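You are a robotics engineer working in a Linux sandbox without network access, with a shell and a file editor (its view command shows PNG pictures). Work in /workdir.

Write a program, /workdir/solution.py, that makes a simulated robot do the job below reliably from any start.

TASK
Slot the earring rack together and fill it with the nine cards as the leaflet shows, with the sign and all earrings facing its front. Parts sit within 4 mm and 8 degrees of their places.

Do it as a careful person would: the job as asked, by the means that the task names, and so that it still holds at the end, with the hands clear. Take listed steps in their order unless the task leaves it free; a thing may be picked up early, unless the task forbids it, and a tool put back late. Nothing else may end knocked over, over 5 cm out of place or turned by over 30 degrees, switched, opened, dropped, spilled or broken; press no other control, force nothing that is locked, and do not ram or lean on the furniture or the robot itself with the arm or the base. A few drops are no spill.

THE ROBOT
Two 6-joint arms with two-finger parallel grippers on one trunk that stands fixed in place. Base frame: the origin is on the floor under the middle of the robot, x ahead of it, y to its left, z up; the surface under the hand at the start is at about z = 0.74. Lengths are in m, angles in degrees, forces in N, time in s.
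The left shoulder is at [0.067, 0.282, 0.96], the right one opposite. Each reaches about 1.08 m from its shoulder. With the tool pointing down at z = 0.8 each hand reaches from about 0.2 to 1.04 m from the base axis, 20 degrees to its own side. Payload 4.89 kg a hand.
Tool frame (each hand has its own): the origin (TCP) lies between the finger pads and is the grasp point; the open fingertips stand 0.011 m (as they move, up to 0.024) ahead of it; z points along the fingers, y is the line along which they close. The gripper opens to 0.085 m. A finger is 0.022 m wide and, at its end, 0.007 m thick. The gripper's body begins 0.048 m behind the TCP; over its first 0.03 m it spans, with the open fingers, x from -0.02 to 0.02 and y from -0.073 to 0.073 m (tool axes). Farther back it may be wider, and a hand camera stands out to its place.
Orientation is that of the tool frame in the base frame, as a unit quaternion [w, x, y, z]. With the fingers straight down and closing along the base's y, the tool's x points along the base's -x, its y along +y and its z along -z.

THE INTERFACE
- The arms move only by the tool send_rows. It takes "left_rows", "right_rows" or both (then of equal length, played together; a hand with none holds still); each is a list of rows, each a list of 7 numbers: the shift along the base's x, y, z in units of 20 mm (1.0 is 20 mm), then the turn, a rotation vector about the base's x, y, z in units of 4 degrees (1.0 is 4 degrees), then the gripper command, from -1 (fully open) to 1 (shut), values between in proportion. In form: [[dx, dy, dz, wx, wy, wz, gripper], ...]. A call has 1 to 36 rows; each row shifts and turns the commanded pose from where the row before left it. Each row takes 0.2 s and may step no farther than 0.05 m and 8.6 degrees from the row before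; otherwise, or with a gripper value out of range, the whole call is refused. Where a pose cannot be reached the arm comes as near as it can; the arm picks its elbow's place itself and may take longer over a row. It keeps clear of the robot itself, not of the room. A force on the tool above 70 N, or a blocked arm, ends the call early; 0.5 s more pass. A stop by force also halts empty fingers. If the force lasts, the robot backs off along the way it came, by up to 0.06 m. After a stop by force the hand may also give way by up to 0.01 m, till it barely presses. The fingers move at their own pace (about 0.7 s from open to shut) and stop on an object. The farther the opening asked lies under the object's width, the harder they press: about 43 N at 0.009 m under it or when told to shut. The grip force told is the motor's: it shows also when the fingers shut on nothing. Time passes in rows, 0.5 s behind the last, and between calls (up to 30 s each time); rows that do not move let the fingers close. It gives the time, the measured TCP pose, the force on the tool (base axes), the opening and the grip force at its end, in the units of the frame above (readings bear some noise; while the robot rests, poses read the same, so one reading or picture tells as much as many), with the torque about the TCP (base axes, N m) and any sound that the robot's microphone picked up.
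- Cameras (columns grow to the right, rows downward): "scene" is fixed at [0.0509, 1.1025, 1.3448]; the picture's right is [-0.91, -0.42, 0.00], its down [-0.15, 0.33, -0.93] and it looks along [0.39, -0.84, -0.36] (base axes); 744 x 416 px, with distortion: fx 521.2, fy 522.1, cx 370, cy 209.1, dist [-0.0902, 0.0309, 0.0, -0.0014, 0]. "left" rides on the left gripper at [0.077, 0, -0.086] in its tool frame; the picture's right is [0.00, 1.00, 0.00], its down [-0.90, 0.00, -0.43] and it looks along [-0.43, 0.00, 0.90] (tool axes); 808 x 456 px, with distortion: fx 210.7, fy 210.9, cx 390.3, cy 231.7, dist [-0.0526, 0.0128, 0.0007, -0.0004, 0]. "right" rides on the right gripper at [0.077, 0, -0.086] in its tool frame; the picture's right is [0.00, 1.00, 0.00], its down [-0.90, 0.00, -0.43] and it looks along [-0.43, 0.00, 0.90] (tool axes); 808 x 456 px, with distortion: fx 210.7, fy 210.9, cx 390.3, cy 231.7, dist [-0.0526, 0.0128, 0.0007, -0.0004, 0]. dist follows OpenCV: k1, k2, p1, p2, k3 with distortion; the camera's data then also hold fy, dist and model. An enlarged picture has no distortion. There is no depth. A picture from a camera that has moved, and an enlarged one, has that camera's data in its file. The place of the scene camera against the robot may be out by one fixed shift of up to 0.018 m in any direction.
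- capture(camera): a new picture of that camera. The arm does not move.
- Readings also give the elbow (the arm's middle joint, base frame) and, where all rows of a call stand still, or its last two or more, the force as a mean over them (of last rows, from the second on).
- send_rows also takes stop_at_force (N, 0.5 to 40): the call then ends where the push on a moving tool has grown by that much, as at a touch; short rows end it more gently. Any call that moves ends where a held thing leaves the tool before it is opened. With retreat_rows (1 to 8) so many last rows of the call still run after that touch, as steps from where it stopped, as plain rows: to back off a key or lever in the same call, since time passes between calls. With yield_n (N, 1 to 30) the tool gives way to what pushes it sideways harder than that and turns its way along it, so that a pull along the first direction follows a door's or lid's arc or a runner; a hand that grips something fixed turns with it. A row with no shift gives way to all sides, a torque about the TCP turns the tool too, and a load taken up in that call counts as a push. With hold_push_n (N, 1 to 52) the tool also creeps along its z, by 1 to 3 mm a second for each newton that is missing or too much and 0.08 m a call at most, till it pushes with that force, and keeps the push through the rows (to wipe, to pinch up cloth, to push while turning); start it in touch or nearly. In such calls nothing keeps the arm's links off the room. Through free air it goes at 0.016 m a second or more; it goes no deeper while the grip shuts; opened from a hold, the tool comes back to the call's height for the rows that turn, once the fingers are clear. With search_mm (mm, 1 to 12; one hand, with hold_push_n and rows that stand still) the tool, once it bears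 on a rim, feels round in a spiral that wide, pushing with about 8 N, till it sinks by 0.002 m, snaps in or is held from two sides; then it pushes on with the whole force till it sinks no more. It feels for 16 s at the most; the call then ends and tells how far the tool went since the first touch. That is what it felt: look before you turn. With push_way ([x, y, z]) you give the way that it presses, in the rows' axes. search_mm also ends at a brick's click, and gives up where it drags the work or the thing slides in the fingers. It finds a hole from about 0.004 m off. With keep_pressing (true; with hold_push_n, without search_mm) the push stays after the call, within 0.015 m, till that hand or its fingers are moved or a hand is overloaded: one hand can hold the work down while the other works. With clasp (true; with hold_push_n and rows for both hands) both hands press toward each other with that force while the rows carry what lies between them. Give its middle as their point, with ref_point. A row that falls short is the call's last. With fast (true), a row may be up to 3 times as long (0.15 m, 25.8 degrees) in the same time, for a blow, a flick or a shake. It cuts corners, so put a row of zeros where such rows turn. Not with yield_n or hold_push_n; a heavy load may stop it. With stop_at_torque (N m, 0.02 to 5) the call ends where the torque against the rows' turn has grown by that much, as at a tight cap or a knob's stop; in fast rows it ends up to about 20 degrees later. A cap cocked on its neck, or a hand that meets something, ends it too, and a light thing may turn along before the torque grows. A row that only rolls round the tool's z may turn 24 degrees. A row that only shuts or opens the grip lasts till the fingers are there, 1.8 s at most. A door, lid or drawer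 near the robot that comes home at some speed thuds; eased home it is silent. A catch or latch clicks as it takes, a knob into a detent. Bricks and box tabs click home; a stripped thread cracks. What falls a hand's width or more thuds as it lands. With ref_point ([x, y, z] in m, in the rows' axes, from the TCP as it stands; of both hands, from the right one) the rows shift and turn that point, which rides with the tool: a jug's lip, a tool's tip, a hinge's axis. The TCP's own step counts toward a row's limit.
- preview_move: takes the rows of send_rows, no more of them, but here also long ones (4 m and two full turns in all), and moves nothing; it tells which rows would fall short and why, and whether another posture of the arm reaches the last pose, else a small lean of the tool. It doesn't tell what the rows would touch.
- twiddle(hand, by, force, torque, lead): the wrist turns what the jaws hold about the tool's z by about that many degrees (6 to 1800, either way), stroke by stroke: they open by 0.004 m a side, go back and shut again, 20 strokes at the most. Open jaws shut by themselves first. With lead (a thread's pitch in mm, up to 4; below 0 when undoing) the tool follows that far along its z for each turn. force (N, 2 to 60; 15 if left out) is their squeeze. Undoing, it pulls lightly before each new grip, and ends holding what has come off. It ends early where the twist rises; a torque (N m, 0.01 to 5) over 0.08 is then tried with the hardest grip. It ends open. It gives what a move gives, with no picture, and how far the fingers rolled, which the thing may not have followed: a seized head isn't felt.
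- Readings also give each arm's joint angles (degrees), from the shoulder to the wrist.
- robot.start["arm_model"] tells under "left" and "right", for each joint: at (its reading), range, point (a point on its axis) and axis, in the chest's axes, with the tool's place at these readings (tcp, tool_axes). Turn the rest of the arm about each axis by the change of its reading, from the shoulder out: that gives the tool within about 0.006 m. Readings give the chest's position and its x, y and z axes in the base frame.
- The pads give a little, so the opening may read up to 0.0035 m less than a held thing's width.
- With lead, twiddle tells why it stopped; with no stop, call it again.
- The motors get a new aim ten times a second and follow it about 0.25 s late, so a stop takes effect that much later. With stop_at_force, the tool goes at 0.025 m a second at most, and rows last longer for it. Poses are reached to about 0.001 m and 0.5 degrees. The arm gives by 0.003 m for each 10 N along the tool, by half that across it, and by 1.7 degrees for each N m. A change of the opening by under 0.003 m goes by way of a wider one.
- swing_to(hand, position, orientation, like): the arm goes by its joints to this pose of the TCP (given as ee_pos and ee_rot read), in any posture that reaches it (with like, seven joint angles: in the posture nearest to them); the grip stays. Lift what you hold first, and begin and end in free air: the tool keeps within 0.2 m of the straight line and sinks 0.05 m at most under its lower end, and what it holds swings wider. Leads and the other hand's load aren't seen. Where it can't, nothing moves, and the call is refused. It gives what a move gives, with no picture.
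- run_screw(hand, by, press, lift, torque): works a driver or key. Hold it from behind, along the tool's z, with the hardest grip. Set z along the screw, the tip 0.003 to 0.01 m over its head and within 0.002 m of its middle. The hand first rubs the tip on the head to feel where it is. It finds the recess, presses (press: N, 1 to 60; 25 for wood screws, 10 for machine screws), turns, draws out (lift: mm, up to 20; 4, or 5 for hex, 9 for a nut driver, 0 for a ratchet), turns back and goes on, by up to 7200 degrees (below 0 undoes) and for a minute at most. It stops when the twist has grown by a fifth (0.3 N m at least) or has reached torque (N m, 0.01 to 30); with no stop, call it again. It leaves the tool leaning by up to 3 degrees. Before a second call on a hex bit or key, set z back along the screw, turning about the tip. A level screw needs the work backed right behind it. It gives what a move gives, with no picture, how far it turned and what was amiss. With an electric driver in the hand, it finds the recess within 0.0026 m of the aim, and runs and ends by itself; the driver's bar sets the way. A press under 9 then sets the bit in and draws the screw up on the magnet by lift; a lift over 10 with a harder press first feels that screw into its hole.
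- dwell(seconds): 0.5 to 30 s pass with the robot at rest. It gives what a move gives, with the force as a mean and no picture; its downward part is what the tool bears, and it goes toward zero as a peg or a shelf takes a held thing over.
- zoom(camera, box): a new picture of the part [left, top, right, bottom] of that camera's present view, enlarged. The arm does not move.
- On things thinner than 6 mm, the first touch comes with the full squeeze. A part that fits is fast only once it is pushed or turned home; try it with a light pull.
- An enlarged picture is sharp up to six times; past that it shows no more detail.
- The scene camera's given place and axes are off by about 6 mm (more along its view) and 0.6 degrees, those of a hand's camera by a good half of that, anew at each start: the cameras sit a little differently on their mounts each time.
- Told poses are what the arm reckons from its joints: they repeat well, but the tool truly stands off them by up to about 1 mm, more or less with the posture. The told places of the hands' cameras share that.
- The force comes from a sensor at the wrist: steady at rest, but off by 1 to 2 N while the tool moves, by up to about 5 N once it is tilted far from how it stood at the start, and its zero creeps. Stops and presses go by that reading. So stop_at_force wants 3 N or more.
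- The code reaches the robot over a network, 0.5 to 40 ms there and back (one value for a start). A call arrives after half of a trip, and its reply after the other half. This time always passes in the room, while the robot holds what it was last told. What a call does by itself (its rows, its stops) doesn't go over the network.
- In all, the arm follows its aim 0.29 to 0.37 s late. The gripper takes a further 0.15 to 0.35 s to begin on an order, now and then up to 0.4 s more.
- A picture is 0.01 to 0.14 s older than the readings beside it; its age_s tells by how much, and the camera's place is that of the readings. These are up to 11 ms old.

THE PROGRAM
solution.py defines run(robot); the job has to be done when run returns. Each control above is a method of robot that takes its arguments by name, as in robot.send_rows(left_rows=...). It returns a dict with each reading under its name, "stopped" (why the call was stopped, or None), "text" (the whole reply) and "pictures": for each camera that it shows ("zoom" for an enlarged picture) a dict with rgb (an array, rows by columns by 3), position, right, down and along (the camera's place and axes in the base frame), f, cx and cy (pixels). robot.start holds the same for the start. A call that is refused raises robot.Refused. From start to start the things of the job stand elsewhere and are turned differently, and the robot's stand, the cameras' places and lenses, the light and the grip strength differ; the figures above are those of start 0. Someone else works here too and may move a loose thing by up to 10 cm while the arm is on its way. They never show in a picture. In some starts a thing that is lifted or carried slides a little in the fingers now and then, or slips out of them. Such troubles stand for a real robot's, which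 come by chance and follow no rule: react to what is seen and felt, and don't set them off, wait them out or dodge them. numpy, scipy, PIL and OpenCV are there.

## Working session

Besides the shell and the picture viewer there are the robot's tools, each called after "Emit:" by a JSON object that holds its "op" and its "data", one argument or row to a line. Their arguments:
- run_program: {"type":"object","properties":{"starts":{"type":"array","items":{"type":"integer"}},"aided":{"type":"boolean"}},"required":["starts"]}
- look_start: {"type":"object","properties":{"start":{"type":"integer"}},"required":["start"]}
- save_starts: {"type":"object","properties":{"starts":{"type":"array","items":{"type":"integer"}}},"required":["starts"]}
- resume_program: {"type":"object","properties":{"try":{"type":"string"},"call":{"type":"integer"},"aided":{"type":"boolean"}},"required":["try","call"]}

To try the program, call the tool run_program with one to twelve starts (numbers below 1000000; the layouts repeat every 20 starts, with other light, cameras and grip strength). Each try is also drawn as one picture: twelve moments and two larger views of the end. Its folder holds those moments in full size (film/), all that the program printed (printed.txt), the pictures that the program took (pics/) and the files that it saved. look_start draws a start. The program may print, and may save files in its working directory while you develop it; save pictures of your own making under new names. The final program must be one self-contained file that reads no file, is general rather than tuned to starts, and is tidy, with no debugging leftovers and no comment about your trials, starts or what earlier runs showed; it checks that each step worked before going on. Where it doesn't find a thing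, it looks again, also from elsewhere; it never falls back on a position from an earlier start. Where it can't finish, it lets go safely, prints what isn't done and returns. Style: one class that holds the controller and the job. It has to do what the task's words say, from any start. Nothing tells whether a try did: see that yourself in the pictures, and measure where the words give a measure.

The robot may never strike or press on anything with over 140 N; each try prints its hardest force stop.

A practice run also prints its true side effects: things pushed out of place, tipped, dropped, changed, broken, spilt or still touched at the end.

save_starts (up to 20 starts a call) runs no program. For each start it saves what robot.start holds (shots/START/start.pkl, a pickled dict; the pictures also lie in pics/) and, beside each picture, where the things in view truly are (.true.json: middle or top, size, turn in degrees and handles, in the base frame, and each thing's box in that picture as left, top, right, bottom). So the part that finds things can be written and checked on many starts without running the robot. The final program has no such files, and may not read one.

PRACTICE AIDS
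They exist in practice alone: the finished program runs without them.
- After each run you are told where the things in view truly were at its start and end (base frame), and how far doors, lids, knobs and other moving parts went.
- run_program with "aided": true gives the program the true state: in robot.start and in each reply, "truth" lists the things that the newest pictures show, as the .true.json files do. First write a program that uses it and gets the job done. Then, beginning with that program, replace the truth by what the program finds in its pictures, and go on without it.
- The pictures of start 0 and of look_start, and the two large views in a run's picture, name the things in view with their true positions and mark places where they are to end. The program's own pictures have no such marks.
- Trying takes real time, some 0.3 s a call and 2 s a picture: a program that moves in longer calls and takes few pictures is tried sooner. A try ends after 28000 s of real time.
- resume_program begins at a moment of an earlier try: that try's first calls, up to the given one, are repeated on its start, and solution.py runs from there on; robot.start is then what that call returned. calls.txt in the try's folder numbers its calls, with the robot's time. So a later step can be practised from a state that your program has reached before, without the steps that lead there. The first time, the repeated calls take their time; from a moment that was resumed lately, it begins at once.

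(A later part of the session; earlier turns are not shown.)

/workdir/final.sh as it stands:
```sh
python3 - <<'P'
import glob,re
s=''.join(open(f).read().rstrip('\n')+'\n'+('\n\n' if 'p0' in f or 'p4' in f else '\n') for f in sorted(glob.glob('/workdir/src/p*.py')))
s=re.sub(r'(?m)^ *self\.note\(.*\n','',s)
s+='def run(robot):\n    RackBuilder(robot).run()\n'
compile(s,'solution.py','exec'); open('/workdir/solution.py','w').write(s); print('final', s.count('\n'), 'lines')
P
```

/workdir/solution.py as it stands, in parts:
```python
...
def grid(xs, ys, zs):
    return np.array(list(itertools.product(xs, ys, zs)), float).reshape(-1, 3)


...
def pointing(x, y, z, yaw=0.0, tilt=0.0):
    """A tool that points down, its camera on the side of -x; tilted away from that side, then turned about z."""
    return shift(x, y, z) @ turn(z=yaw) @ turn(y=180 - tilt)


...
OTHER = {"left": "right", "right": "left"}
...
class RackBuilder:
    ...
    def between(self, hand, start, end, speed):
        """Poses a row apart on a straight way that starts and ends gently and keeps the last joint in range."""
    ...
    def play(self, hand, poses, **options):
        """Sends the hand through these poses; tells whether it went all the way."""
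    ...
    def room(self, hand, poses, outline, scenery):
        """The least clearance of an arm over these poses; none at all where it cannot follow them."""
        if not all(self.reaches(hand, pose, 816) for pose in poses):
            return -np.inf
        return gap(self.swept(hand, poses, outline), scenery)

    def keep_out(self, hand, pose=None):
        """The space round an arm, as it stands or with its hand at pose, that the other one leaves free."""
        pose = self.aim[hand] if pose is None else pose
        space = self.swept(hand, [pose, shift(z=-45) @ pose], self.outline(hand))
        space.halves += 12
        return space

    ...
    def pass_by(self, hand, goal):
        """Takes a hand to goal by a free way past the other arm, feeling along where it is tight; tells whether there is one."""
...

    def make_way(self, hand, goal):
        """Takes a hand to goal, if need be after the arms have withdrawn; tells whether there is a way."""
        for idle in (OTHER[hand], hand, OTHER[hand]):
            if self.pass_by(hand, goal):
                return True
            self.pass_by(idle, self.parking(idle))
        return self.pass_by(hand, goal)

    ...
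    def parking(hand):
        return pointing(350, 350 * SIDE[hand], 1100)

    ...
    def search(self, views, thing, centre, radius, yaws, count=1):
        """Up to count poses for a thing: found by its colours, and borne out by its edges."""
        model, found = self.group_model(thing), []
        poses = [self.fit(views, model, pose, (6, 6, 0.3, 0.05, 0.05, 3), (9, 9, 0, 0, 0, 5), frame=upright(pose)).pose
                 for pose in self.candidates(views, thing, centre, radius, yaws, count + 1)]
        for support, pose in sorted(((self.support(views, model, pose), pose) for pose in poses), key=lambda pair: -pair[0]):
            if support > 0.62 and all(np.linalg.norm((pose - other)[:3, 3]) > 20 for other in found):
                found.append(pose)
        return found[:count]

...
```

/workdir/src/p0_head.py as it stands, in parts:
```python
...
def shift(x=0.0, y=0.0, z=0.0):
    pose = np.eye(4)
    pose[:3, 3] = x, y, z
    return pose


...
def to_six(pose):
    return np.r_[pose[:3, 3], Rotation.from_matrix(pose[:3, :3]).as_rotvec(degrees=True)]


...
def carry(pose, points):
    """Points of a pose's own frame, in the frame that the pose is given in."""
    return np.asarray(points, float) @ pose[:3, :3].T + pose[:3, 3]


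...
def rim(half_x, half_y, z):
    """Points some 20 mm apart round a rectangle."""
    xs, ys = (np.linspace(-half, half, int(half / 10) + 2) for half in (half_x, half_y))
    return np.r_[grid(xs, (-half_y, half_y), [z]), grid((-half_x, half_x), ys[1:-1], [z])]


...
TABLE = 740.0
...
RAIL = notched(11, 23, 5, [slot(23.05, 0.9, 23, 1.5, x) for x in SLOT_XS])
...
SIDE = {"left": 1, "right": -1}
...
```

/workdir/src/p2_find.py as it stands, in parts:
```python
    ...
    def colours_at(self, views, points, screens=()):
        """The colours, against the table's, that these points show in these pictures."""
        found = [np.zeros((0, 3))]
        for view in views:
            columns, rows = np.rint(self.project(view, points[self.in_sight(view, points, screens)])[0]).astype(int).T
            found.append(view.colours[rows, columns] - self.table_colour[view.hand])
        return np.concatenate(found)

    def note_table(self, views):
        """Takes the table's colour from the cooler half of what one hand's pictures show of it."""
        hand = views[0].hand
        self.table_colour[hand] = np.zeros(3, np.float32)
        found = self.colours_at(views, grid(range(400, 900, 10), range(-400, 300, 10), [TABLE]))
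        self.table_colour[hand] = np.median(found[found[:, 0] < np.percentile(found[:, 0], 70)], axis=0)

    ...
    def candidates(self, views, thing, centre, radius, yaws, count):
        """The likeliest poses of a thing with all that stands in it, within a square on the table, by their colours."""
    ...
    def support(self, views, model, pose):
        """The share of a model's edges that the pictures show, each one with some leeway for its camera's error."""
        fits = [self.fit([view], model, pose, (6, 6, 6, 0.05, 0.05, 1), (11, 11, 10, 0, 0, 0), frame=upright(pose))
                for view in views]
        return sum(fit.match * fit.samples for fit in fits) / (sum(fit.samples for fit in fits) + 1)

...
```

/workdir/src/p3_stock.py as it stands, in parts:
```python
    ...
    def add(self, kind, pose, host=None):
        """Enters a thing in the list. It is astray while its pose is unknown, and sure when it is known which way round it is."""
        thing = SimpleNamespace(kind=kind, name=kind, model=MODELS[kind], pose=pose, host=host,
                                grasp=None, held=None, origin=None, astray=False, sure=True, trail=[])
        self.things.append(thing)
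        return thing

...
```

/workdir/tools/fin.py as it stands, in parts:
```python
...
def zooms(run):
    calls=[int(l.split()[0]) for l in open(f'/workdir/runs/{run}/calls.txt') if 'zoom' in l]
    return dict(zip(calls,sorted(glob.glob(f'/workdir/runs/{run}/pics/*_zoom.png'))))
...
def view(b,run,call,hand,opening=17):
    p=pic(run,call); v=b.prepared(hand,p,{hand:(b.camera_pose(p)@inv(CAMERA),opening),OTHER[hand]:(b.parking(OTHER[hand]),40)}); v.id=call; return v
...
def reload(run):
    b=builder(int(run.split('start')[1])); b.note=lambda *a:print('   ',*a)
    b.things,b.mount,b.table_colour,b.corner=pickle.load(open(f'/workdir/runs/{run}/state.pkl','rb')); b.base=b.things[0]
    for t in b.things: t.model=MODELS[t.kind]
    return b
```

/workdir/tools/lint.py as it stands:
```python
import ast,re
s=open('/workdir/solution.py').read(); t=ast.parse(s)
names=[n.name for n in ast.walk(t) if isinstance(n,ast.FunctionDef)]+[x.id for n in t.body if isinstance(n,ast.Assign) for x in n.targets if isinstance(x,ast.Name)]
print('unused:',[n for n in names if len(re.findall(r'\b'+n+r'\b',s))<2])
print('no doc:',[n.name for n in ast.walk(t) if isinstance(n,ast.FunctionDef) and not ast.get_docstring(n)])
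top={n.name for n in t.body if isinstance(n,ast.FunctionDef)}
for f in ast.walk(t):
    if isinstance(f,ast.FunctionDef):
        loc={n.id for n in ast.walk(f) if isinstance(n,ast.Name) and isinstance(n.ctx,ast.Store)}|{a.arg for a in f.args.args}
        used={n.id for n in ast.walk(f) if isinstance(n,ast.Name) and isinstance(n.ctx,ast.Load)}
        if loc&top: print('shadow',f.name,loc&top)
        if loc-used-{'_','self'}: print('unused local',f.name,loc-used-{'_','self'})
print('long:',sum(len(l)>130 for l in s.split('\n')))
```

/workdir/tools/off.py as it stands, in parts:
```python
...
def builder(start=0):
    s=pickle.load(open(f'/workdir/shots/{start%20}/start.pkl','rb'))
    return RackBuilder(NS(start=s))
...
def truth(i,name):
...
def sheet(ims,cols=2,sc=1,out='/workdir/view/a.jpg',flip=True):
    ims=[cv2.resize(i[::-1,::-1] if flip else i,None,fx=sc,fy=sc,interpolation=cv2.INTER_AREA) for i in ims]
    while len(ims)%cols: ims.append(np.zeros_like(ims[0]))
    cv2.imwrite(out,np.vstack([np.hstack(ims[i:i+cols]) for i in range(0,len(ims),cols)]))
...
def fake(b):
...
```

Emit:
{"op": "run_program", "data": {
  "starts": [622,623,624,625,626,627,628,629,630,631,632,633]
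}}

```text
start 622: the program ran to its end; ended at 1319 s after 439 calls; force stops 0; side effects: none; picture: runs/040_start622/film.png
truly, at the start (base frame, m): rack base middle [0.607, -0.076, 0.749], turned 93.0 degrees; stepped side panel middle [0.847, 0.22, 0.846], turned -109.0 degrees; stepped side panel middle [0.829, 0.169, 0.846], turned -109.0 degrees; slotted rail middle [0.475, -0.304, 0.751], turned -13.0 degrees; black earring card middle [0.511, 0.189, 0.779], turned -91.0 degrees; black earring card middle [0.55, 0.117, 0.779], turned -91.0 degrees; black earring card middle [0.592, 0.26, 0.779], turned -91.0 degrees; slotted rail middle [0.63, -0.399, 0.751], turned -85.0 degrees; white earring card middle [0.512, 0.261, 0.779], turned -91.0 degrees; white earring card middle [0.551, 0.189, 0.779], turned -91.0 degrees; white earring card middle [0.59, 0.116, 0.779], turned -91.0 degrees; slotted rail middle [0.689, -0.48, 0.751], turned -91.0 degrees; brown earring card middle [0.51, 0.117, 0.779], turned -91.0 degrees; brown earring card middle [0.552, 0.261, 0.779], turned -91.0 degrees; brown earring card middle [0.591, 0.188, 0.779], turned -91.0 degrees; green sign middle [0.814, -0.414, 0.769], turned -89.0 degrees
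truly, at the end (base frame, m): rack base middle [0.606, -0.076, 0.749], turned 93.0 degrees; stepped side panel middle [0.602, 0.009, 0.846], turned 93.0 degrees; stepped side panel middle [0.61, -0.161, 0.846], turned 93.0 degrees; slotted rail middle [0.574, -0.077, 0.842], turned -87.0 degrees; black earring card middle [0.66, -0.138, 0.815], turned 93.0 degrees; black earring card middle [0.658, -0.073, 0.815], turned 93.0 degrees; black earring card middle [0.655, -0.01, 0.815], turned 93.0 degrees; slotted rail middle [0.614, -0.076, 0.812], turned -87.0 degrees; white earring card middle [0.621, -0.14, 0.845], turned 93.0 degrees; white earring card middle [0.618, -0.075, 0.845], turned 93.0 degrees; white earring card middle [0.615, -0.012, 0.845], turned 93.0 degrees; slotted rail middle [0.654, -0.073, 0.782], turned -87.0 degrees; brown earring card middle [0.575, -0.014, 0.875], turned 93.0 degrees; brown earring card middle [0.581, -0.141, 0.875], turned 93.0 degrees; brown earring card middle [0.578, -0.077, 0.875], turned 93.0 degrees; green sign middle [0.546, -0.079, 0.941], turned 93.0 degrees
The rack is put together and holds all nine cards.

start 623: the program ran to its end; ended at 864 s after 319 calls; force stops 0; side effects: none; picture: runs/040_start623/film.png
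truly, at the start (base frame, m): rack base middle [0.649, -0.04, 0.749], turned 102.0 degrees; stepped side panel middle [0.745, 0.233, 0.846], turned -87.0 degrees; stepped side panel middle [0.748, 0.179, 0.846], turned -87.0 degrees; slotted rail middle [0.345, -0.136, 0.751], turned -64.0 degrees; black earring card middle [0.397, 0.128, 0.779], turned -72.0 degrees; black earring card middle [0.457, 0.072, 0.779], turned -72.0 degrees; black earring card middle [0.45, 0.221, 0.779], turned -72.0 degrees; slotted rail middle [0.516, -0.36, 0.751], turned -95.0 degrees; white earring card middle [0.374, 0.196, 0.779], turned -72.0 degrees; white earring card middle [0.435, 0.14, 0.779], turned -72.0 degrees; white earring card middle [0.495, 0.085, 0.779], turned -72.0 degrees; slotted rail middle [0.605, -0.3, 0.751], turned -101.0 degrees; brown earring card middle [0.419, 0.059, 0.779], turned -72.0 degrees; brown earring card middle [0.412, 0.209, 0.779], turned -72.0 degrees; brown earring card middle [0.473, 0.153, 0.779], turned -72.0 degrees; green sign middle [0.699, -0.375, 0.769], turned -79.0 degrees
truly, at the end (base frame, m): rack base middle [0.649, -0.04, 0.749], turned 102.0 degrees; stepped side panel middle [0.632, 0.043, 0.846], turned 102.0 degrees; stepped side panel middle [0.667, -0.124, 0.846], turned 102.0 degrees; slotted rail middle [0.696, -0.03, 0.782], turned -78.0 degrees; black earring card middle [0.699, -0.029, 0.815], turned 102.0 degrees; black earring card middle [0.686, 0.033, 0.815], turned 102.0 degrees; black earring card middle [0.713, -0.092, 0.815], turned 102.0 degrees; slotted rail middle [0.618, -0.047, 0.842], turned -78.0 degrees; white earring card middle [0.673, -0.1, 0.845], turned 102.0 degrees; white earring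 card middle [0.647, 0.025, 0.845], turned 102.0 degrees; white earring card middle [0.661, -0.037, 0.845], turned 102.0 degrees; slotted rail middle [0.657, -0.039, 0.812], turned -78.0 degrees; brown earring card middle [0.608, 0.017, 0.875], turned 102.0 degrees; brown earring card middle [0.634, -0.109, 0.875], turned 102.0 degrees; brown earring card middle [0.621, -0.047, 0.875], turned 102.0 degrees; green sign middle [0.59, -0.053, 0.941], turned 102.0 degrees
The rack is put together and holds all nine cards.

start 624: the program ran to its end; ended at 846 s after 332 calls; force stops 0; side effects: none; picture: runs/040_start624/film.png
truly, at the start (base frame, m): rack base middle [0.618, -0.118, 0.749], turned 12.0 degrees; stepped side panel middle [0.831, 0.117, 0.846], turned -97.0 degrees; stepped side panel middle [0.824, 0.063, 0.846], turned -97.0 degrees; slotted rail middle [0.47, -0.489, 0.751], turned -51.0 degrees; black earring card middle [0.463, 0.164, 0.779], turned -119.0 degrees; black earring card middle [0.463, 0.081, 0.779], turned -119.0 degrees; black earring card middle [0.568, 0.188, 0.779], turned -119.0 degrees; slotted rail middle [0.398, -0.229, 0.751], turned -120.0 degrees; white earring card middle [0.498, 0.227, 0.779], turned -119.0 degrees; white earring card middle [0.498, 0.144, 0.779], turned -119.0 degrees; white earring card middle [0.498, 0.062, 0.779], turned -119.0 degrees; slotted rail middle [0.585, -0.386, 0.751], turned -90.0 degrees; brown earring card middle [0.428, 0.101, 0.779], turned -119.0 degrees; brown earring card middle [0.533, 0.207, 0.779], turned -119.0 degrees; brown earring card middle [0.533, 0.125, 0.779], turned -119.0 degrees; green sign middle [0.7, -0.387, 0.769], turned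 -80.0 degrees
truly, at the end (base frame, m): rack base middle [0.62, -0.118, 0.749], turned 12.0 degrees; stepped side panel middle [0.703, -0.1, 0.846], turned 12.0 degrees; stepped side panel middle [0.537, -0.136, 0.846], turned 12.0 degrees; slotted rail middle [0.63, -0.165, 0.782], turned 12.0 degrees; black earring card middle [0.694, -0.156, 0.815], turned 12.0 degrees; black earring card middle [0.569, -0.183, 0.815], turned 12.0 degrees; black earring card middle [0.631, -0.169, 0.815], turned 12.0 degrees; slotted rail middle [0.622, -0.126, 0.812], turned -168.0 degrees; white earring card middle [0.56, -0.143, 0.845], turned 12.0 degrees; white earring card middle [0.685, -0.116, 0.845], turned 12.0 degrees; white earring card middle [0.622, -0.13, 0.845], turned 12.0 degrees; slotted rail middle [0.613, -0.087, 0.842], turned -168.0 degrees; brown earring card middle [0.614, -0.09, 0.875], turned 12.0 degrees; brown earring card middle [0.551, -0.104, 0.875], turned 13.0 degrees; brown earring card middle [0.676, -0.077, 0.875], turned 12.0 degrees; green sign middle [0.607, -0.059, 0.941], turned 12.0 degrees
The rack is put together and holds all nine cards.

start 625: the program ran to its end; ended at 2162 s after 654 calls; force stops 0; side effects: none; picture: runs/040_start625/film.png
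truly, at the start (base frame, m): rack base middle [0.483, 0.022, 0.749], turned -39.0 degrees; stepped side panel middle [0.847, 0.195, 0.846], turned -113.0 degrees; stepped side panel middle [0.826, 0.145, 0.846], turned -113.0 degrees; slotted rail middle [0.435, -0.278, 0.751], turned -73.0 degrees; black earring card middle [0.491, 0.287, 0.779], turned -71.0 degrees; black earring card middle [0.552, 0.232, 0.779], turned -71.0 degrees; black earring card middle [0.543, 0.382, 0.779], turned -71.0 degrees; slotted rail middle [0.551, -0.277, 0.751], turned -106.0 degrees; white earring card middle [0.468, 0.355, 0.779], turned -71.0 degrees; white earring card middle [0.529, 0.3, 0.779], turned -71.0 degrees; white earring card middle [0.59, 0.245, 0.779], turned -71.0 degrees; slotted rail middle [0.622, -0.272, 0.751], turned -90.0 degrees; brown earring card middle [0.515, 0.219, 0.779], turned -71.0 degrees; brown earring card middle [0.506, 0.369, 0.779], turned -71.0 degrees; brown earring card middle [0.567, 0.314, 0.779], turned -71.0 degrees; green sign middle [0.698, -0.214, 0.769], turned -81.0 degrees
truly, at the end (base frame, m): rack base middle [0.483, 0.022, 0.749], turned -39.0 degrees; stepped side panel middle [0.417, 0.076, 0.846], turned -39.0 degrees; stepped side panel middle [0.549, -0.031, 0.846], turned -39.0 degrees; slotted rail middle [0.453, -0.015, 0.782], turned 141.0 degrees; black earring card middle [0.451, -0.018, 0.815], turned -39.0 degrees; black earring card middle [0.545, 0.383, 0.779], turned -72.0 degrees; black earring card middle [0.5, -0.058, 0.815], turned -39.0 degrees; slotted rail middle [0.478, 0.016, 0.812], turned 141.0 degrees; white earring card middle [0.525, -0.027, 0.845], turned -39.0 degrees; white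 earring card middle [0.469, 0.356, 0.779], turned -72.0 degrees; white earring card middle [0.567, 0.313, 0.779], turned -71.0 degrees; slotted rail middle [0.401, -0.16, 0.752], turned 141.0 degrees; brown earring card middle [0.529, 0.301, 0.779], turned -71.0 degrees; brown earring card middle [0.506, 0.368, 0.779], turned -71.0 degrees; brown earring card middle [0.416, 0.173, 0.743], turned 129.0 degrees; green sign middle [0.7, -0.214, 0.769], turned -82.0 degrees
Not finished: the brown card could not be got out from where it fell. Not in place: rail, black card, white card, brown card, sign.
The left hand is not clear: the left hand has no free way.
The right hand is not clear: the right hand has no free way.

start 626: the program ran to its end; ended at 1167 s after 399 calls; force stops 0; side effects: none; picture: runs/040_start626/film.png
truly, at the start (base frame, m): rack base middle [0.575, 0.014, 0.749], turned 52.0 degrees; stepped side panel middle [0.791, 0.259, 0.846], turned -84.0 degrees; stepped side panel middle [0.797, 0.205, 0.846], turned -84.0 degrees; slotted rail middle [0.516, -0.295, 0.751], turned 107.0 degrees; black earring card middle [0.507, 0.303, 0.779], turned -110.0 degrees; black earring card middle [0.519, 0.222, 0.779], turned -110.0 degrees; black earring card middle [0.607, 0.343, 0.779], turned -110.0 degrees; slotted rail middle [0.627, -0.272, 0.751], turned -93.0 degrees; white earring card middle [0.531, 0.371, 0.779], turned -110.0 degrees; white earring card middle [0.544, 0.29, 0.779], turned -110.0 degrees; white earring card middle [0.557, 0.208, 0.779], turned -110.0 degrees; slotted rail middle [0.695, -0.274, 0.751], turned -94.0 degrees; brown earring card middle [0.482, 0.236, 0.779], turned -110.0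 degrees; brown earring card middle [0.569, 0.357, 0.779], turned -110.0 degrees; brown earring card middle [0.582, 0.276, 0.779], turned -110.0 degrees; green sign middle [0.777, -0.145, 0.769], turned -91.0 degrees
truly, at the end (base frame, m): rack base middle [0.575, 0.014, 0.749], turned 52.0 degrees; stepped side panel middle [0.627, 0.081, 0.846], turned 52.0 degrees; stepped side panel middle [0.523, -0.053, 0.846], turned 52.0 degrees; slotted rail middle [0.613, -0.015, 0.782], turned 52.0 degrees; black earring card middle [0.616, -0.017, 0.815], turned 52.0 degrees; black earring card middle [0.656, 0.033, 0.815], turned 52.0 degrees; black earring card middle [0.577, -0.068, 0.815], turned 52.0 degrees; slotted rail middle [0.55, 0.034, 0.842], turned -128.0 degrees; white earring card middle [0.544, -0.044, 0.845], turned 52.0 degrees; white earring card middle [0.623, 0.057, 0.845], turned 52.0 degrees; white earring card middle [0.584, 0.007, 0.845], turned 52.0 degrees; slotted rail middle [0.581, 0.009, 0.812], turned -128.0 degrees; brown earring card middle [0.552, 0.032, 0.875], turned 52.0 degrees; brown earring card middle [0.513, -0.019, 0.875], turned 52.0 degrees; brown earring card middle [0.592, 0.082, 0.875], turned 53.0 degrees; green sign middle [0.527, 0.051, 0.941], turned 52.0 degrees
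The rack is put together and holds all nine cards.

start 627: the program ran to its end; ended at 935 s after 350 calls; force stops 0; side effects: none; picture: runs/040_start627/film.png
truly, at the start (base frame, m): rack base middle [0.731, -0.059, 0.749], turned 10.0 degrees; stepped side panel middle [0.969, 0.136, 0.846], turned -53.0 degrees; stepped side panel middle [1.002, 0.093, 0.846], turned -53.0 degrees; slotted rail middle [0.649, -0.462, 0.751], turned 84.0 degrees; black earring card middle [0.596, 0.227, 0.779], turned -117.0 degrees; black earring card middle [0.599, 0.144, 0.779], turned -117.0 degrees; black earring card middle [0.7, 0.254, 0.779], turned -117.0 degrees; slotted rail middle [0.787, -0.314, 0.751], turned -86.0 degrees; white earring card middle [0.629, 0.291, 0.779], turned -117.0 degrees; white earring card middle [0.632, 0.208, 0.779], turned -117.0 degrees; white earring card middle [0.635, 0.126, 0.779], turned -117.0 degrees; slotted rail middle [0.509, -0.265, 0.751], turned 83.0 degrees; brown earring card middle [0.563, 0.163, 0.779], turned -117.0 degrees; brown earring card middle [0.665, 0.272, 0.779], turned -117.0 degrees; brown earring card middle [0.667, 0.19, 0.779], turned -117.0 degrees; green sign middle [0.86, -0.409, 0.769], turned -88.0 degrees
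truly, at the end (base frame, m): rack base middle [0.731, -0.059, 0.749], turned 10.0 degrees; stepped side panel middle [0.815, -0.044, 0.846], turned 10.0 degrees; stepped side panel middle [0.648, -0.073, 0.846], turned 10.0 degrees; slotted rail middle [0.74, -0.106, 0.782], turned 10.0 degrees; black earring card middle [0.677, -0.121, 0.815], turned 10.0 degrees; black earring card middle [0.74, -0.11, 0.815], turned 10.0 degrees; black earring card middle [0.804, -0.098, 0.815], turned 10.0 degrees; slotted rail middle [0.733, -0.066, 0.812], turned -170.0 degrees; white earring card middle [0.796, -0.059, 0.845], turned 10.0 degrees; white earring card middle [0.67, -0.08, 0.845], turned 10.0 degrees; white earring card middle [0.733, -0.069, 0.845], turned 10.0 degrees; slotted rail middle [0.726, -0.027, 0.842], turned 10.0 degrees; brown earring card middle [0.726, -0.03, 0.875], turned 10.0 degrees; brown earring card middle [0.663, -0.041, 0.875], turned 10.0 degrees; brown earring card middle [0.79, -0.019, 0.875], turned 10.0 degrees; green sign middle [0.721, 0.0, 0.941], turned 10.0 degrees
The rack is put together and holds all nine cards.

start 628: the program ran to its end; ended at 848 s after 322 calls; force stops 0; side effects: none; picture: runs/040_start628/film.png
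truly, at the start (base frame, m): rack base middle [0.662, -0.071, 0.749], turned 102.0 degrees; stepped side panel middle [0.908, 0.114, 0.846], turned -56.0 degrees; stepped side panel middle [0.937, 0.069, 0.846], turned -56.0 degrees; slotted rail middle [0.615, -0.352, 0.751], turned -70.0 degrees; black earring card middle [0.592, 0.233, 0.779], turned -114.0 degrees; black earring card middle [0.6, 0.151, 0.779], turned -114.0 degrees; black earring card middle [0.695, 0.266, 0.779], turned -114.0 degrees; slotted rail middle [0.47, -0.258, 0.751], turned 67.0 degrees; white earring card middle [0.621, 0.299, 0.779], turned -114.0 degrees; white earring card middle [0.629, 0.217, 0.779], turned -114.0 degrees; white earring card middle [0.636, 0.135, 0.779], turned -114.0 degrees; slotted rail middle [0.718, -0.367, 0.751], turned -84.0 degrees; brown earring card middle [0.563, 0.167, 0.779], turned -114.0 degrees; brown earring card middle [0.658, 0.282, 0.779], turned -114.0 degrees; brown earring card middle [0.665, 0.2, 0.779], turned -114.0 degrees; green sign middle [0.798, -0.404, 0.769], turned -84.0 degrees
truly, at the end (base frame, m): rack base middle [0.662, -0.071, 0.749], turned 102.0 degrees; stepped side panel middle [0.644, 0.012, 0.846], turned 102.0 degrees; stepped side panel middle [0.68, -0.154, 0.846], turned 102.0 degrees; slotted rail middle [0.631, -0.078, 0.842], turned -78.0 degrees; black earring card middle [0.713, -0.06, 0.815], turned 103.0 degrees; black earring card middle [0.699, 0.003, 0.815], turned 103.0 degrees; black earring card middle [0.726, -0.122, 0.815], turned 103.0 degrees; slotted rail middle [0.709, -0.061, 0.782], turned 103.0 degrees; white earring card middle [0.688, -0.131, 0.845], turned 102.0 degrees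; white earring card middle [0.674, -0.068, 0.845], turned 102.0 degrees; white earring card middle [0.66, -0.006, 0.845], turned 102.0 degrees; slotted rail middle [0.67, -0.069, 0.812], turned -78.0 degrees; brown earring card middle [0.621, -0.015, 0.875], turned 102.0 degrees; brown earring card middle [0.648, -0.14, 0.875], turned 102.0 degrees; brown earring card middle [0.634, -0.077, 0.875], turned 102.0 degrees; green sign middle [0.604, -0.084, 0.941], turned 102.0 degrees
The rack is put together and holds all nine cards.

start 629: the program ran to its end; ended at 889 s after 346 calls; force stops 0; side effects: none; picture: runs/040_start629/film.png
truly, at the start (base frame, m): rack base middle [0.484, -0.057, 0.749], turned 98.0 degrees; stepped side panel middle [0.872, 0.286, 0.846], turned -83.0 degrees; stepped side panel middle [0.878, 0.232, 0.846], turned -83.0 degrees; slotted rail middle [0.467, -0.312, 0.751], turned -109.0 degrees; black earring card middle [0.661, 0.288, 0.779], turned -82.0 degrees; black earring card middle [0.71, 0.222, 0.779], turned -82.0 degrees; black earring card middle [0.731, 0.37, 0.779], turned -82.0 degrees; slotted rail middle [0.662, -0.227, 0.751], turned -82.0 degrees; white earring card middle [0.651, 0.36, 0.779], turned -82.0 degrees; white earring card middle [0.701, 0.294, 0.779], turned -82.0 degrees; white earring card middle [0.75, 0.228, 0.779], turned -82.0 degrees; slotted rail middle [0.719, -0.221, 0.751], turned -92.0 degrees; brown earring card middle [0.671, 0.217, 0.779], turned -82.0 degrees; brown earring card middle [0.691, 0.365, 0.779], turned -82.0 degrees; brown earring card middle [0.74, 0.299, 0.779], turned -82.0 degrees; green sign middle [0.819, -0.238, 0.769], turned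 -91.0 degrees
truly, at the end (base frame, m): rack base middle [0.484, -0.057, 0.749], turned 98.0 degrees; stepped side panel middle [0.472, 0.027, 0.846], turned 98.0 degrees; stepped side panel middle [0.496, -0.142, 0.846], turned 98.0 degrees; slotted rail middle [0.531, -0.051, 0.782], turned -82.0 degrees; black earring card middle [0.535, -0.05, 0.815], turned 98.0 degrees; black earring card middle [0.526, 0.013, 0.815], turned 98.0 degrees; black earring card middle [0.544, -0.114, 0.815], turned 98.0 degrees; slotted rail middle [0.492, -0.056, 0.812], turned -82.0 degrees; white earring card middle [0.504, -0.119, 0.845], turned 98.0 degrees; white earring card middle [0.495, -0.056, 0.845], turned 98.0 degrees; white earring card middle [0.486, 0.007, 0.845], turned 98.0 degrees; slotted rail middle [0.452, -0.062, 0.842], turned -82.0 degrees; brown earring card middle [0.447, 0.002, 0.875], turned 98.0 degrees; brown earring card middle [0.465, -0.124, 0.875], turned 98.0 degrees; brown earring card middle [0.456, -0.061, 0.875], turned 98.0 degrees; green sign middle [0.424, -0.066, 0.941], turned 98.0 degrees
The rack is put together and holds all nine cards.

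start 630: the program ran to its end; ended at 807 s after 312 calls; force stops 0; side effects: none; picture: runs/040_start630/film.png
truly, at the start (base frame, m): rack base middle [0.412, -0.017, 0.749], turned -79.0 degrees; stepped side panel middle [0.718, 0.344, 0.846], turned -122.0 degrees; stepped side panel middle [0.69, 0.298, 0.846], turned -122.0 degrees; slotted rail middle [0.453, -0.342, 0.751], turned -78.0 degrees; black earring card middle [0.462, 0.331, 0.779], turned -104.0 degrees; black earring card middle [0.484, 0.252, 0.779], turned -104.0 degrees; black earring card middle [0.557, 0.382, 0.779], turned -104.0 degrees; slotted rail middle [0.59, -0.31, 0.751], turned -84.0 degrees; white earring card middle [0.479, 0.401, 0.779], turned -104.0 degrees; white earring card middle [0.501, 0.322, 0.779], turned -104.0 degrees; white earring card middle [0.523, 0.243, 0.779], turned -104.0 degrees; slotted rail middle [0.723, 0.047, 0.751], turned 76.0 degrees; brown earring card middle [0.445, 0.261, 0.779], turned -104.0 degrees; brown earring card middle [0.518, 0.392, 0.779], turned -104.0 degrees; brown earring card middle [0.54, 0.312, 0.779], turned -104.0 degrees; green sign middle [0.681, -0.285, 0.769], turned -77.0 degrees
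truly, at the end (base frame, m): rack base middle [0.412, -0.017, 0.749], turned -79.0 degrees; stepped side panel middle [0.397, 0.067, 0.846], turned -79.0 degrees; stepped side panel middle [0.428, -0.1, 0.846], turned -79.0 degrees; slotted rail middle [0.365, -0.026, 0.782], turned 101.0 degrees; black earring card middle [0.362, -0.026, 0.815], turned -79.0 degrees; black earring card middle [0.35, 0.037, 0.815], turned -79.0 degrees; black earring card middle [0.373, -0.089, 0.815], turned -79.0 degrees; slotted rail middle [0.405, -0.018, 0.812], turned 101.0 degrees; white earring card middle [0.413, -0.082, 0.845], turned -79.0 degrees; white earring card middle [0.389, 0.044, 0.845], turned -79.0 degrees; white earring card middle [0.402, -0.019, 0.845], turned -79.0 degrees; slotted rail middle [0.444, -0.011, 0.842], turned 101.0 degrees; brown earring card middle [0.441, -0.012, 0.875], turned -79.0 degrees; brown earring card middle [0.452, -0.075, 0.875], turned -79.0 degrees; brown earring card middle [0.428, 0.05, 0.875], turned -79.0 degrees; green sign middle [0.472, -0.006, 0.941], turned -79.0 degrees
The rack is put together and holds all nine cards.

start 631: the program ran to its end; ended at 832 s after 316 calls; force stops 0; side effects: none; picture: runs/040_start631/film.png
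truly, at the start (base frame, m): rack base middle [0.567, -0.029, 0.749], turned 23.0 degrees; stepped side panel middle [0.735, 0.307, 0.846], turned -87.0 degrees; stepped side panel middle [0.738, 0.253, 0.846], turned -87.0 degrees; slotted rail middle [0.367, -0.328, 0.751], turned -51.0 degrees; black earring card middle [0.383, 0.229, 0.779], turned -87.0 degrees; black earring card middle [0.426, 0.159, 0.779], turned -87.0 degrees; black earring card middle [0.459, 0.305, 0.779], turned -87.0 degrees; slotted rail middle [0.509, -0.316, 0.751], turned -73.0 degrees; white earring card middle [0.379, 0.301, 0.779], turned -87.0 degrees; white earring card middle [0.423, 0.231, 0.779], turned -87.0 degrees; white earring card middle [0.466, 0.161, 0.779], turned -87.0 degrees; slotted rail middle [0.594, -0.285, 0.751], turned -83.0 degrees; brown earring card middle [0.386, 0.157, 0.779], turned -87.0 degrees; brown earring card middle [0.419, 0.303, 0.779], turned -87.0 degrees; brown earring card middle [0.463, 0.233, 0.779], turned -87.0 degrees; green sign middle [0.698, -0.335, 0.769], turned -80.0 degrees
truly, at the end (base frame, m): rack base middle [0.567, -0.029, 0.749], turned 23.0 degrees; stepped side panel middle [0.646, 0.003, 0.846], turned 23.0 degrees; stepped side panel middle [0.489, -0.062, 0.846], turned 23.0 degrees; slotted rail middle [0.571, -0.037, 0.812], turned -157.0 degrees; black earring card middle [0.587, -0.077, 0.815], turned 23.0 degrees; black earring card middle [0.646, -0.053, 0.815], turned 23.0 degrees; black earring card middle [0.528, -0.101, 0.815], turned 23.0 degrees; slotted rail middle [0.586, -0.074, 0.782], turned -157.0 degrees; white earring card middle [0.512, -0.064, 0.845], turned 23.0 degrees; white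 earring card middle [0.631, -0.016, 0.845], turned 23.0 degrees; white earring card middle [0.572, -0.04, 0.845], turned 23.0 degrees; slotted rail middle [0.555, 0.0, 0.842], turned -157.0 degrees; brown earring card middle [0.556, -0.004, 0.875], turned 23.0 degrees; brown earring card middle [0.496, -0.028, 0.875], turned 23.0 degrees; brown earring card middle [0.615, 0.021, 0.875], turned 23.0 degrees; green sign middle [0.544, 0.026, 0.941], turned 23.0 degrees
The rack is put together and holds all nine cards.

start 632: the program ran to its end; ended at 131 s after 40 calls; force stops 0; side effects: none; picture: runs/040_start632/film.png
truly, at the start (base frame, m): rack base middle [0.723, -0.046, 0.749], turned 14.0 degrees; stepped side panel middle [0.843, 0.213, 0.846], turned -113.0 degrees; stepped side panel middle [0.822, 0.163, 0.846], turned -113.0 degrees; slotted rail middle [0.473, -0.398, 0.751], turned -45.0 degrees; black earring card middle [0.566, 0.219, 0.779], turned -91.0 degrees; black earring card middle [0.604, 0.146, 0.779], turned -91.0 degrees; black earring card middle [0.647, 0.289, 0.779], turned -91.0 degrees; slotted rail middle [0.652, -0.336, 0.751], turned -90.0 degrees; white earring card middle [0.567, 0.291, 0.779], turned -91.0 degrees; white earring card middle [0.606, 0.218, 0.779], turned -91.0 degrees; white earring card middle [0.644, 0.145, 0.779], turned -91.0 degrees; slotted rail middle [0.493, -0.142, 0.751], turned -71.0 degrees; brown earring card middle [0.564, 0.147, 0.779], turned -91.0 degrees; brown earring card middle [0.607, 0.29, 0.779], turned -91.0 degrees; brown earring card middle [0.646, 0.217, 0.779], turned -91.0 degrees; green sign middle [0.808, -0.401, 0.769], turned -104.0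 degrees
truly, at the end (base frame, m): rack base middle [0.723, -0.046, 0.749], turned 14.0 degrees; stepped side panel middle [0.843, 0.213, 0.846], turned -113.0 degrees; stepped side panel middle [0.822, 0.163, 0.846], turned -113.0 degrees; slotted rail middle [0.473, -0.398, 0.751], turned -45.0 degrees; black earring card middle [0.566, 0.219, 0.779], turned -91.0 degrees; black earring card middle [0.604, 0.146, 0.779], turned -91.0 degrees; black earring card middle [0.647, 0.289, 0.779], turned -91.0 degrees; slotted rail middle [0.652, -0.336, 0.751], turned -90.0 degrees; white earring card middle [0.567, 0.291, 0.779], turned -91.0 degrees; white earring card middle [0.606, 0.218, 0.779], turned -91.0 degrees; white earring card middle [0.644, 0.145, 0.779], turned -91.0 degrees; slotted rail middle [0.493, -0.142, 0.751], turned -71.0 degrees; brown earring card middle [0.564, 0.147, 0.779], turned -91.0 degrees; brown earring card middle [0.607, 0.29, 0.779], turned -91.0 degrees; brown earring card middle [0.646, 0.217, 0.779], turned -91.0 degrees; green sign middle [0.808, -0.401, 0.769], turned -104.0 degrees
Not finished: not found: rail. Not in place: panel, rail, black card, white card, brown card, sign.

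start 633: the program ran to its end; ended at 775 s after 313 calls; force stops 0; side effects: none; picture: runs/040_start633/film.png
truly, at the start (base frame, m): rack base middle [0.684, -0.013, 0.749], turned -14.0 degrees; stepped side panel middle [0.89, 0.222, 0.846], turned -118.0 degrees; stepped side panel middle [0.865, 0.174, 0.846], turned -118.0 degrees; slotted rail middle [0.475, -0.246, 0.751], turned -113.0 degrees; black earring card middle [0.623, 0.288, 0.779], turned -117.0 degrees; black earring card middle [0.625, 0.206, 0.779], turned -117.0 degrees; black earring card middle [0.727, 0.316, 0.779], turned -117.0 degrees; slotted rail middle [0.592, -0.285, 0.751], turned -89.0 degrees; white earring card middle [0.655, 0.352, 0.779], turned -117.0 degrees; white earring card middle [0.658, 0.27, 0.779], turned -117.0 degrees; white earring card middle [0.661, 0.188, 0.779], turned -117.0 degrees; slotted rail middle [0.701, -0.287, 0.751], turned -102.0 degrees; brown earring card middle [0.59, 0.224, 0.779], turned -117.0 degrees; brown earring card middle [0.691, 0.334, 0.779], turned -117.0 degrees; brown earring card middle [0.694, 0.252, 0.779], turned -117.0 degrees; green sign middle [0.805, -0.322, 0.769], turned -89.0 degrees
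truly, at the end (base frame, m): rack base middle [0.684, -0.013, 0.749], turned -14.0 degrees; stepped side panel middle [0.602, 0.008, 0.846], turned -14.0 degrees; stepped side panel middle [0.767, -0.034, 0.846], turned -14.0 degrees; slotted rail middle [0.672, -0.06, 0.782], turned 166.0 degrees; black earring card middle [0.672, -0.063, 0.815], turned -14.0 degrees; black earring card middle [0.609, -0.047, 0.815], turned -14.0 degrees; black earring card middle [0.734, -0.079, 0.815], turned -15.0 degrees; slotted rail middle [0.692, 0.018, 0.842], turned 166.0 degrees; white earring card middle [0.743, -0.041, 0.845], turned -14.0 degrees; white earring card middle [0.62, -0.009, 0.845], turned -14.0 degrees; white earring card middle [0.682, -0.025, 0.845], turned -14.0 degrees; slotted rail middle [0.682, -0.021, 0.812], turned 166.0 degrees; brown earring card middle [0.692, 0.014, 0.875], turned -14.0 degrees; brown earring card middle [0.754, -0.002, 0.875], turned -14.0 degrees; brown earring card middle [0.63, 0.029, 0.875], turned -14.0 degrees; green sign middle [0.699, 0.045, 0.941], turned -14.0 degrees
The rack is put together and holds all nine cards.
```

```bash
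cd /workdir && cat > /tmp/n1.py <<'E'
exec(open('/workdir/tools/fin.py').read())
run='040_start632'; b=builder(632); b.note=lambda *a:None; Z=list(zooms(run)); print(Z)
hands=['left']*3+['right']*3+['left']*2+['right']*2+['left']*2+['right']*2
views=[view(b,run,c,h,85) for c,h in zip(Z,hands)]
for hand in SIDE: b.note_table([v for v in views[:6] if v.hand==hand])
print(b.table_colour)
T=truth(632,'rail'); r=b.add('rail',shift(z=TABLE))
for t in T:
    t[2,3]=TABLE
    for hand in SIDE:
        c=b.colours_at([v for v in views[:6] if v.hand==hand],carry(t,rim(106,6,23))); print(t[:2,3],hand,len(c),len(c) and np.percentile(c,(15,50,85),axis=0).T.round(2).tolist())
    print('support',b.support(views[:6],RAIL,t))
print([to_six(p) for p in b.candidates(views[:6],r,(700,-30),520,range(0,180,3),6)])
sheet([v.rgb[:,:,::-1] for v in views[:6]],3,0.6)
E
timeout 60 python3 /tmp/n1.py
```

```text
[6, 8, 10, 13, 15, 17, 20, 22, 25, 27, 30, 32, 35, 37]
{'left': array([-0.13,  0.03,  5.13]), 'right': array([-0.05,  0.01,  5.32])}
[ 473. -398.] left 0 0
[ 473. -398.] right 38 [[0.38, 0.47, 0.58], [0.03, 0.1, 0.14], [-0.52, -0.02, 0.16]]
support 0.9239766081871345
[ 652. -337.] left 21 [[0.51, 0.59, 0.76], [0.08, 0.09, 0.12], [-0.55, -0.16, -0.12]]
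[ 652. -337.] right 72 [[0.24, 0.48, 0.7], [0.04, 0.08, 0.12], [-0.22, -0.03, 0.24]]
support 0.8663239074550129
[ 493. -142.] left 36 [[0.32, 0.42, 0.49], [0.04, 0.06, 0.08], [-0.21, 0.31, 0.34]]
[ 493. -142.] right 48 [[0.1, 0.2, 0.36], [0.01, 0.06, 0.1], [0.14, 0.2, 0.24]]
support 0.9130434782608695
[array([ 468., -398.,  740.,    0.,    0.,  135.]), array([ 652., -334.,  740.,    0.,    0.,   90.]), array([1028.,  458.,  740.,    0.,    0.,   63.]), array([884., 206., 740.,   0.,   0., 162.]), array([840., 158., 740.,   0.,   0., 156.]), array([ 500., -154.,  740.,    0.,    0.,  108.])]
```

View /workdir/view/a.jpg

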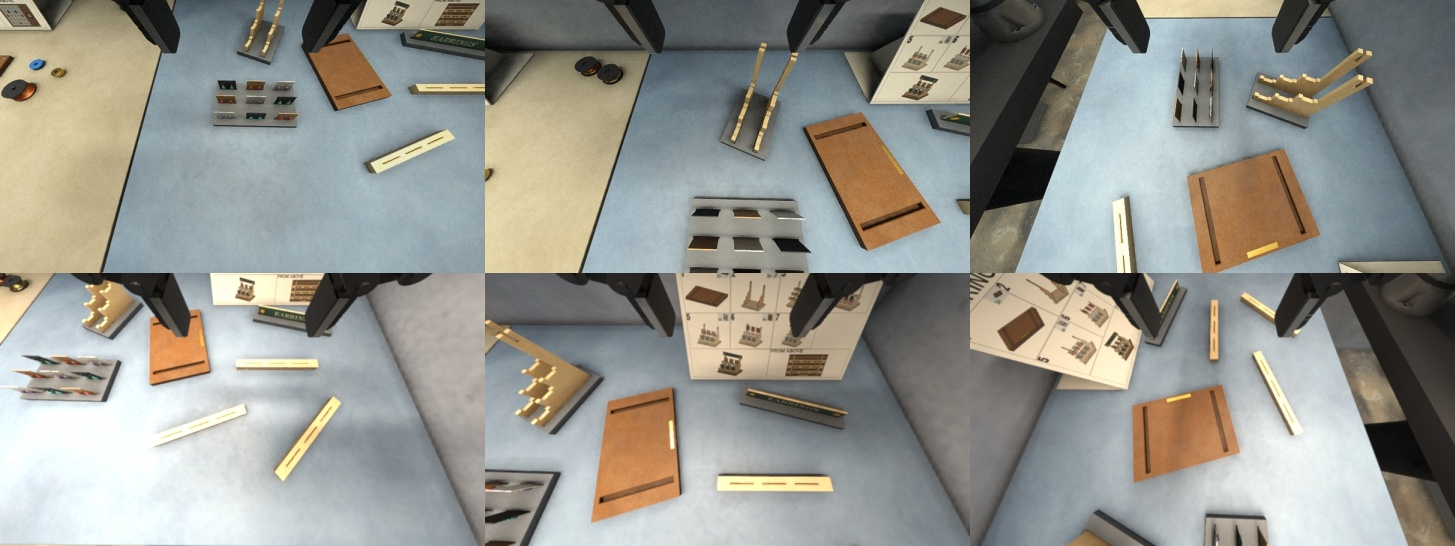

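View /workdir/runs/040_start625/film.png

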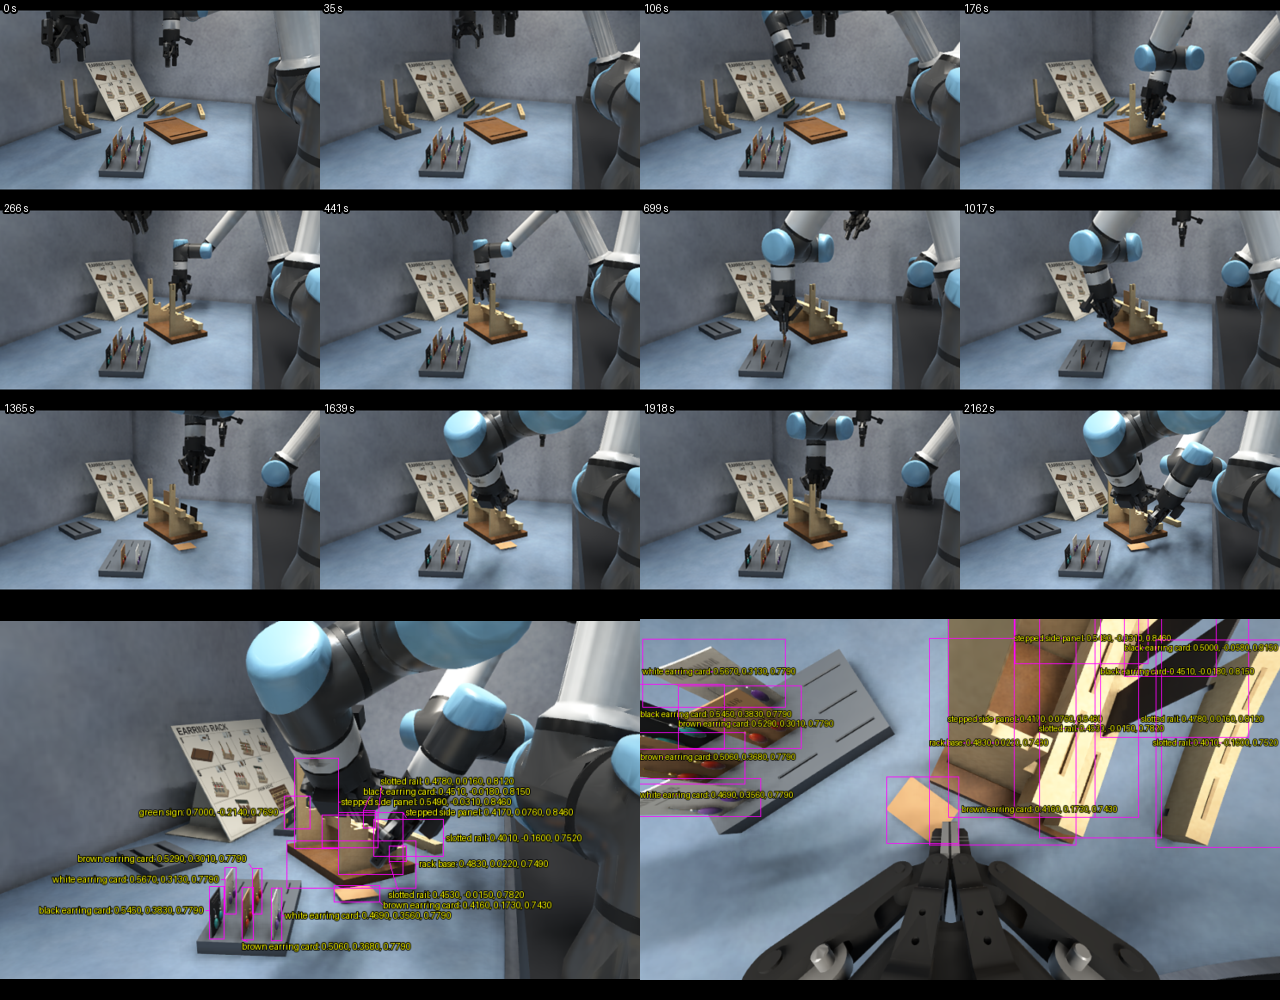

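```bash
cd /workdir && cp solution.py solution_040.py && cp -r src src_bak_040 && python3 - <<'E'
import glob
def rep(a,b):
    fs=[f for f in glob.glob('src/p*.py') if a in open(f).read()]; assert len(fs)==1,(a,fs)
    s=open(fs[0]).read(); assert s.count(a)==1; open(fs[0],'w').write(s.replace(a,b))
rep("radius, yaws, count + 1)]","radius, yaws, 3 * count - 1)]")
rep("""    def make_way(self, hand, goal):
""",'''    def back_off(self, hand):
        """Draws a hand that stands too near the other arm a short way back, coming no nearer to anything."""
        start, outline, scenery = self.aim[hand], self.outline(hand), self.scenery()
        other = self.keep_out(OTHER[hand])
        margin, near = (self.room(hand, [start], outline, model) for model in (scenery, other))
        if near > 20:
            return
        ways = [self.between(hand, start, shift(*step) @ start, 12) for step in grid((-60, 0, 60), (0, 60 * SIDE[hand]), (10, 60))]
        ways = [way for way in ways if self.room(hand, way, outline, scenery) > min(margin - 1, 6)
                and self.room(hand, way, outline, other) > near - 1]
        if ways:
            self.play(hand, max(ways, key=lambda way: self.room(hand, way[-1:], outline, other)), stop_at_force=8)

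    def make_way(self, hand, goal):
''')
rep("""            self.pass_by(idle, self.parking(idle))
""","""            if not self.pass_by(idle, self.parking(idle)):
                self.back_off(idle)
                self.pass_by(idle, self.parking(idle))
""")
rep("""        ways = [self.between(hand, start, shift(*step) @ start, 12) for step in grid((-60, 0, 60), (0, 60 * SIDE[hand]), (10, 60))]
""","""        steps = grid((-60, 0, 60), (0, 60 * SIDE[hand]), (10, 60))
        ways = [self.between(hand, start, shift(*step) @ start, 12) for step in steps]
""")
E
cat > /tmp/n2.py <<'E'
exec(open('/workdir/tools/fin.py').read())
for n in map(int,sys.argv[1:]):
    run=f'040_start{n}'; b=builder(n); b.note=lambda *a:None; Z=list(zooms(run))
    views=[view(b,run,c,'left' if k<3 else 'right',85) for k,c in enumerate(Z[:6])]
    for hand in SIDE: b.note_table([v for v in views if v.hand==hand])
    r=b.add('rail',shift(z=TABLE)); T=truth(n,'rail')
    print(n,[round(min(np.linalg.norm((p-t)[:2,3]) for t in T)) for p in b.search(views,r,(700,-30),520,range(0,180,3),3)],flush=True)
E
cat > /tmp/n3.py <<'E'
exec(open('/workdir/tools/fin.py').read())
b=reload('038_start601'); b.site=b.base; fake(b); b.jaws={'left':0,'right':20}
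for d in (150,130,110):
    b.aim={'left':pointing(450,d/2,880,0,0),'right':pointing(450,-d/2,880,0,0)}
    print(d,b.room('left',[b.aim['left']],b.outline('left'),b.keep_out('right')),b.pass_by('left',b.parking('left')),b.make_way('left',b.parking('left')),b.make_way('right',b.parking('right')),flush=True)
E
(timeout 50 python3 /tmp/n2.py 632 622 623 624 & (timeout 20 python3 /tmp/n3.py; timeout 30 python3 /tmp/n2.py 630 631 627); wait); sh final.sh; python3 tools/lint.py | tail -1
```

```text
150 5.347688614656761 True True True
130 -1.0003126439795624e-05 True True True
110 -1.003981999970789e-05 True True True
632 [10, 7, 5]
630 [7, 6, 2]
622 [3, 7, 1]
631 [5, 5, 5]
623 [4, 1, 2]
627 [3, 4, 3]
624 [3, 2, 2]
final 1954 lines
long: 0
```

```bash
cd /workdir && cat > /tmp/n4.py <<'E'
exec(open('/workdir/tools/fin.py').read())
b=reload('038_start601'); b.site=b.base; fake(b); b.jaws={'left':0,'right':20}
for d,y1,y2 in ((150,0,0),(130,0,0),(90,90,-90),(100,-90,90)):
    b.aim={'left':pointing(420,d/2,900,y1,20),'right':pointing(420,-d/2,800,y2,20)}
    a=b.aim['left']; b.back_off('left'); print(d,(b.aim['left']-a)[:3,3],b.make_way('right',b.parking('right')),b.make_way('left',b.parking('left')),flush=True)
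E
timeout 25 python3 /tmp/n4.py
```

```text
150 [ 0. 60. 10.] True True
130 [-60.  60.  10.] True True
90 [60.  0. 10.] True True
100 [0. 0. 0.] True True
```

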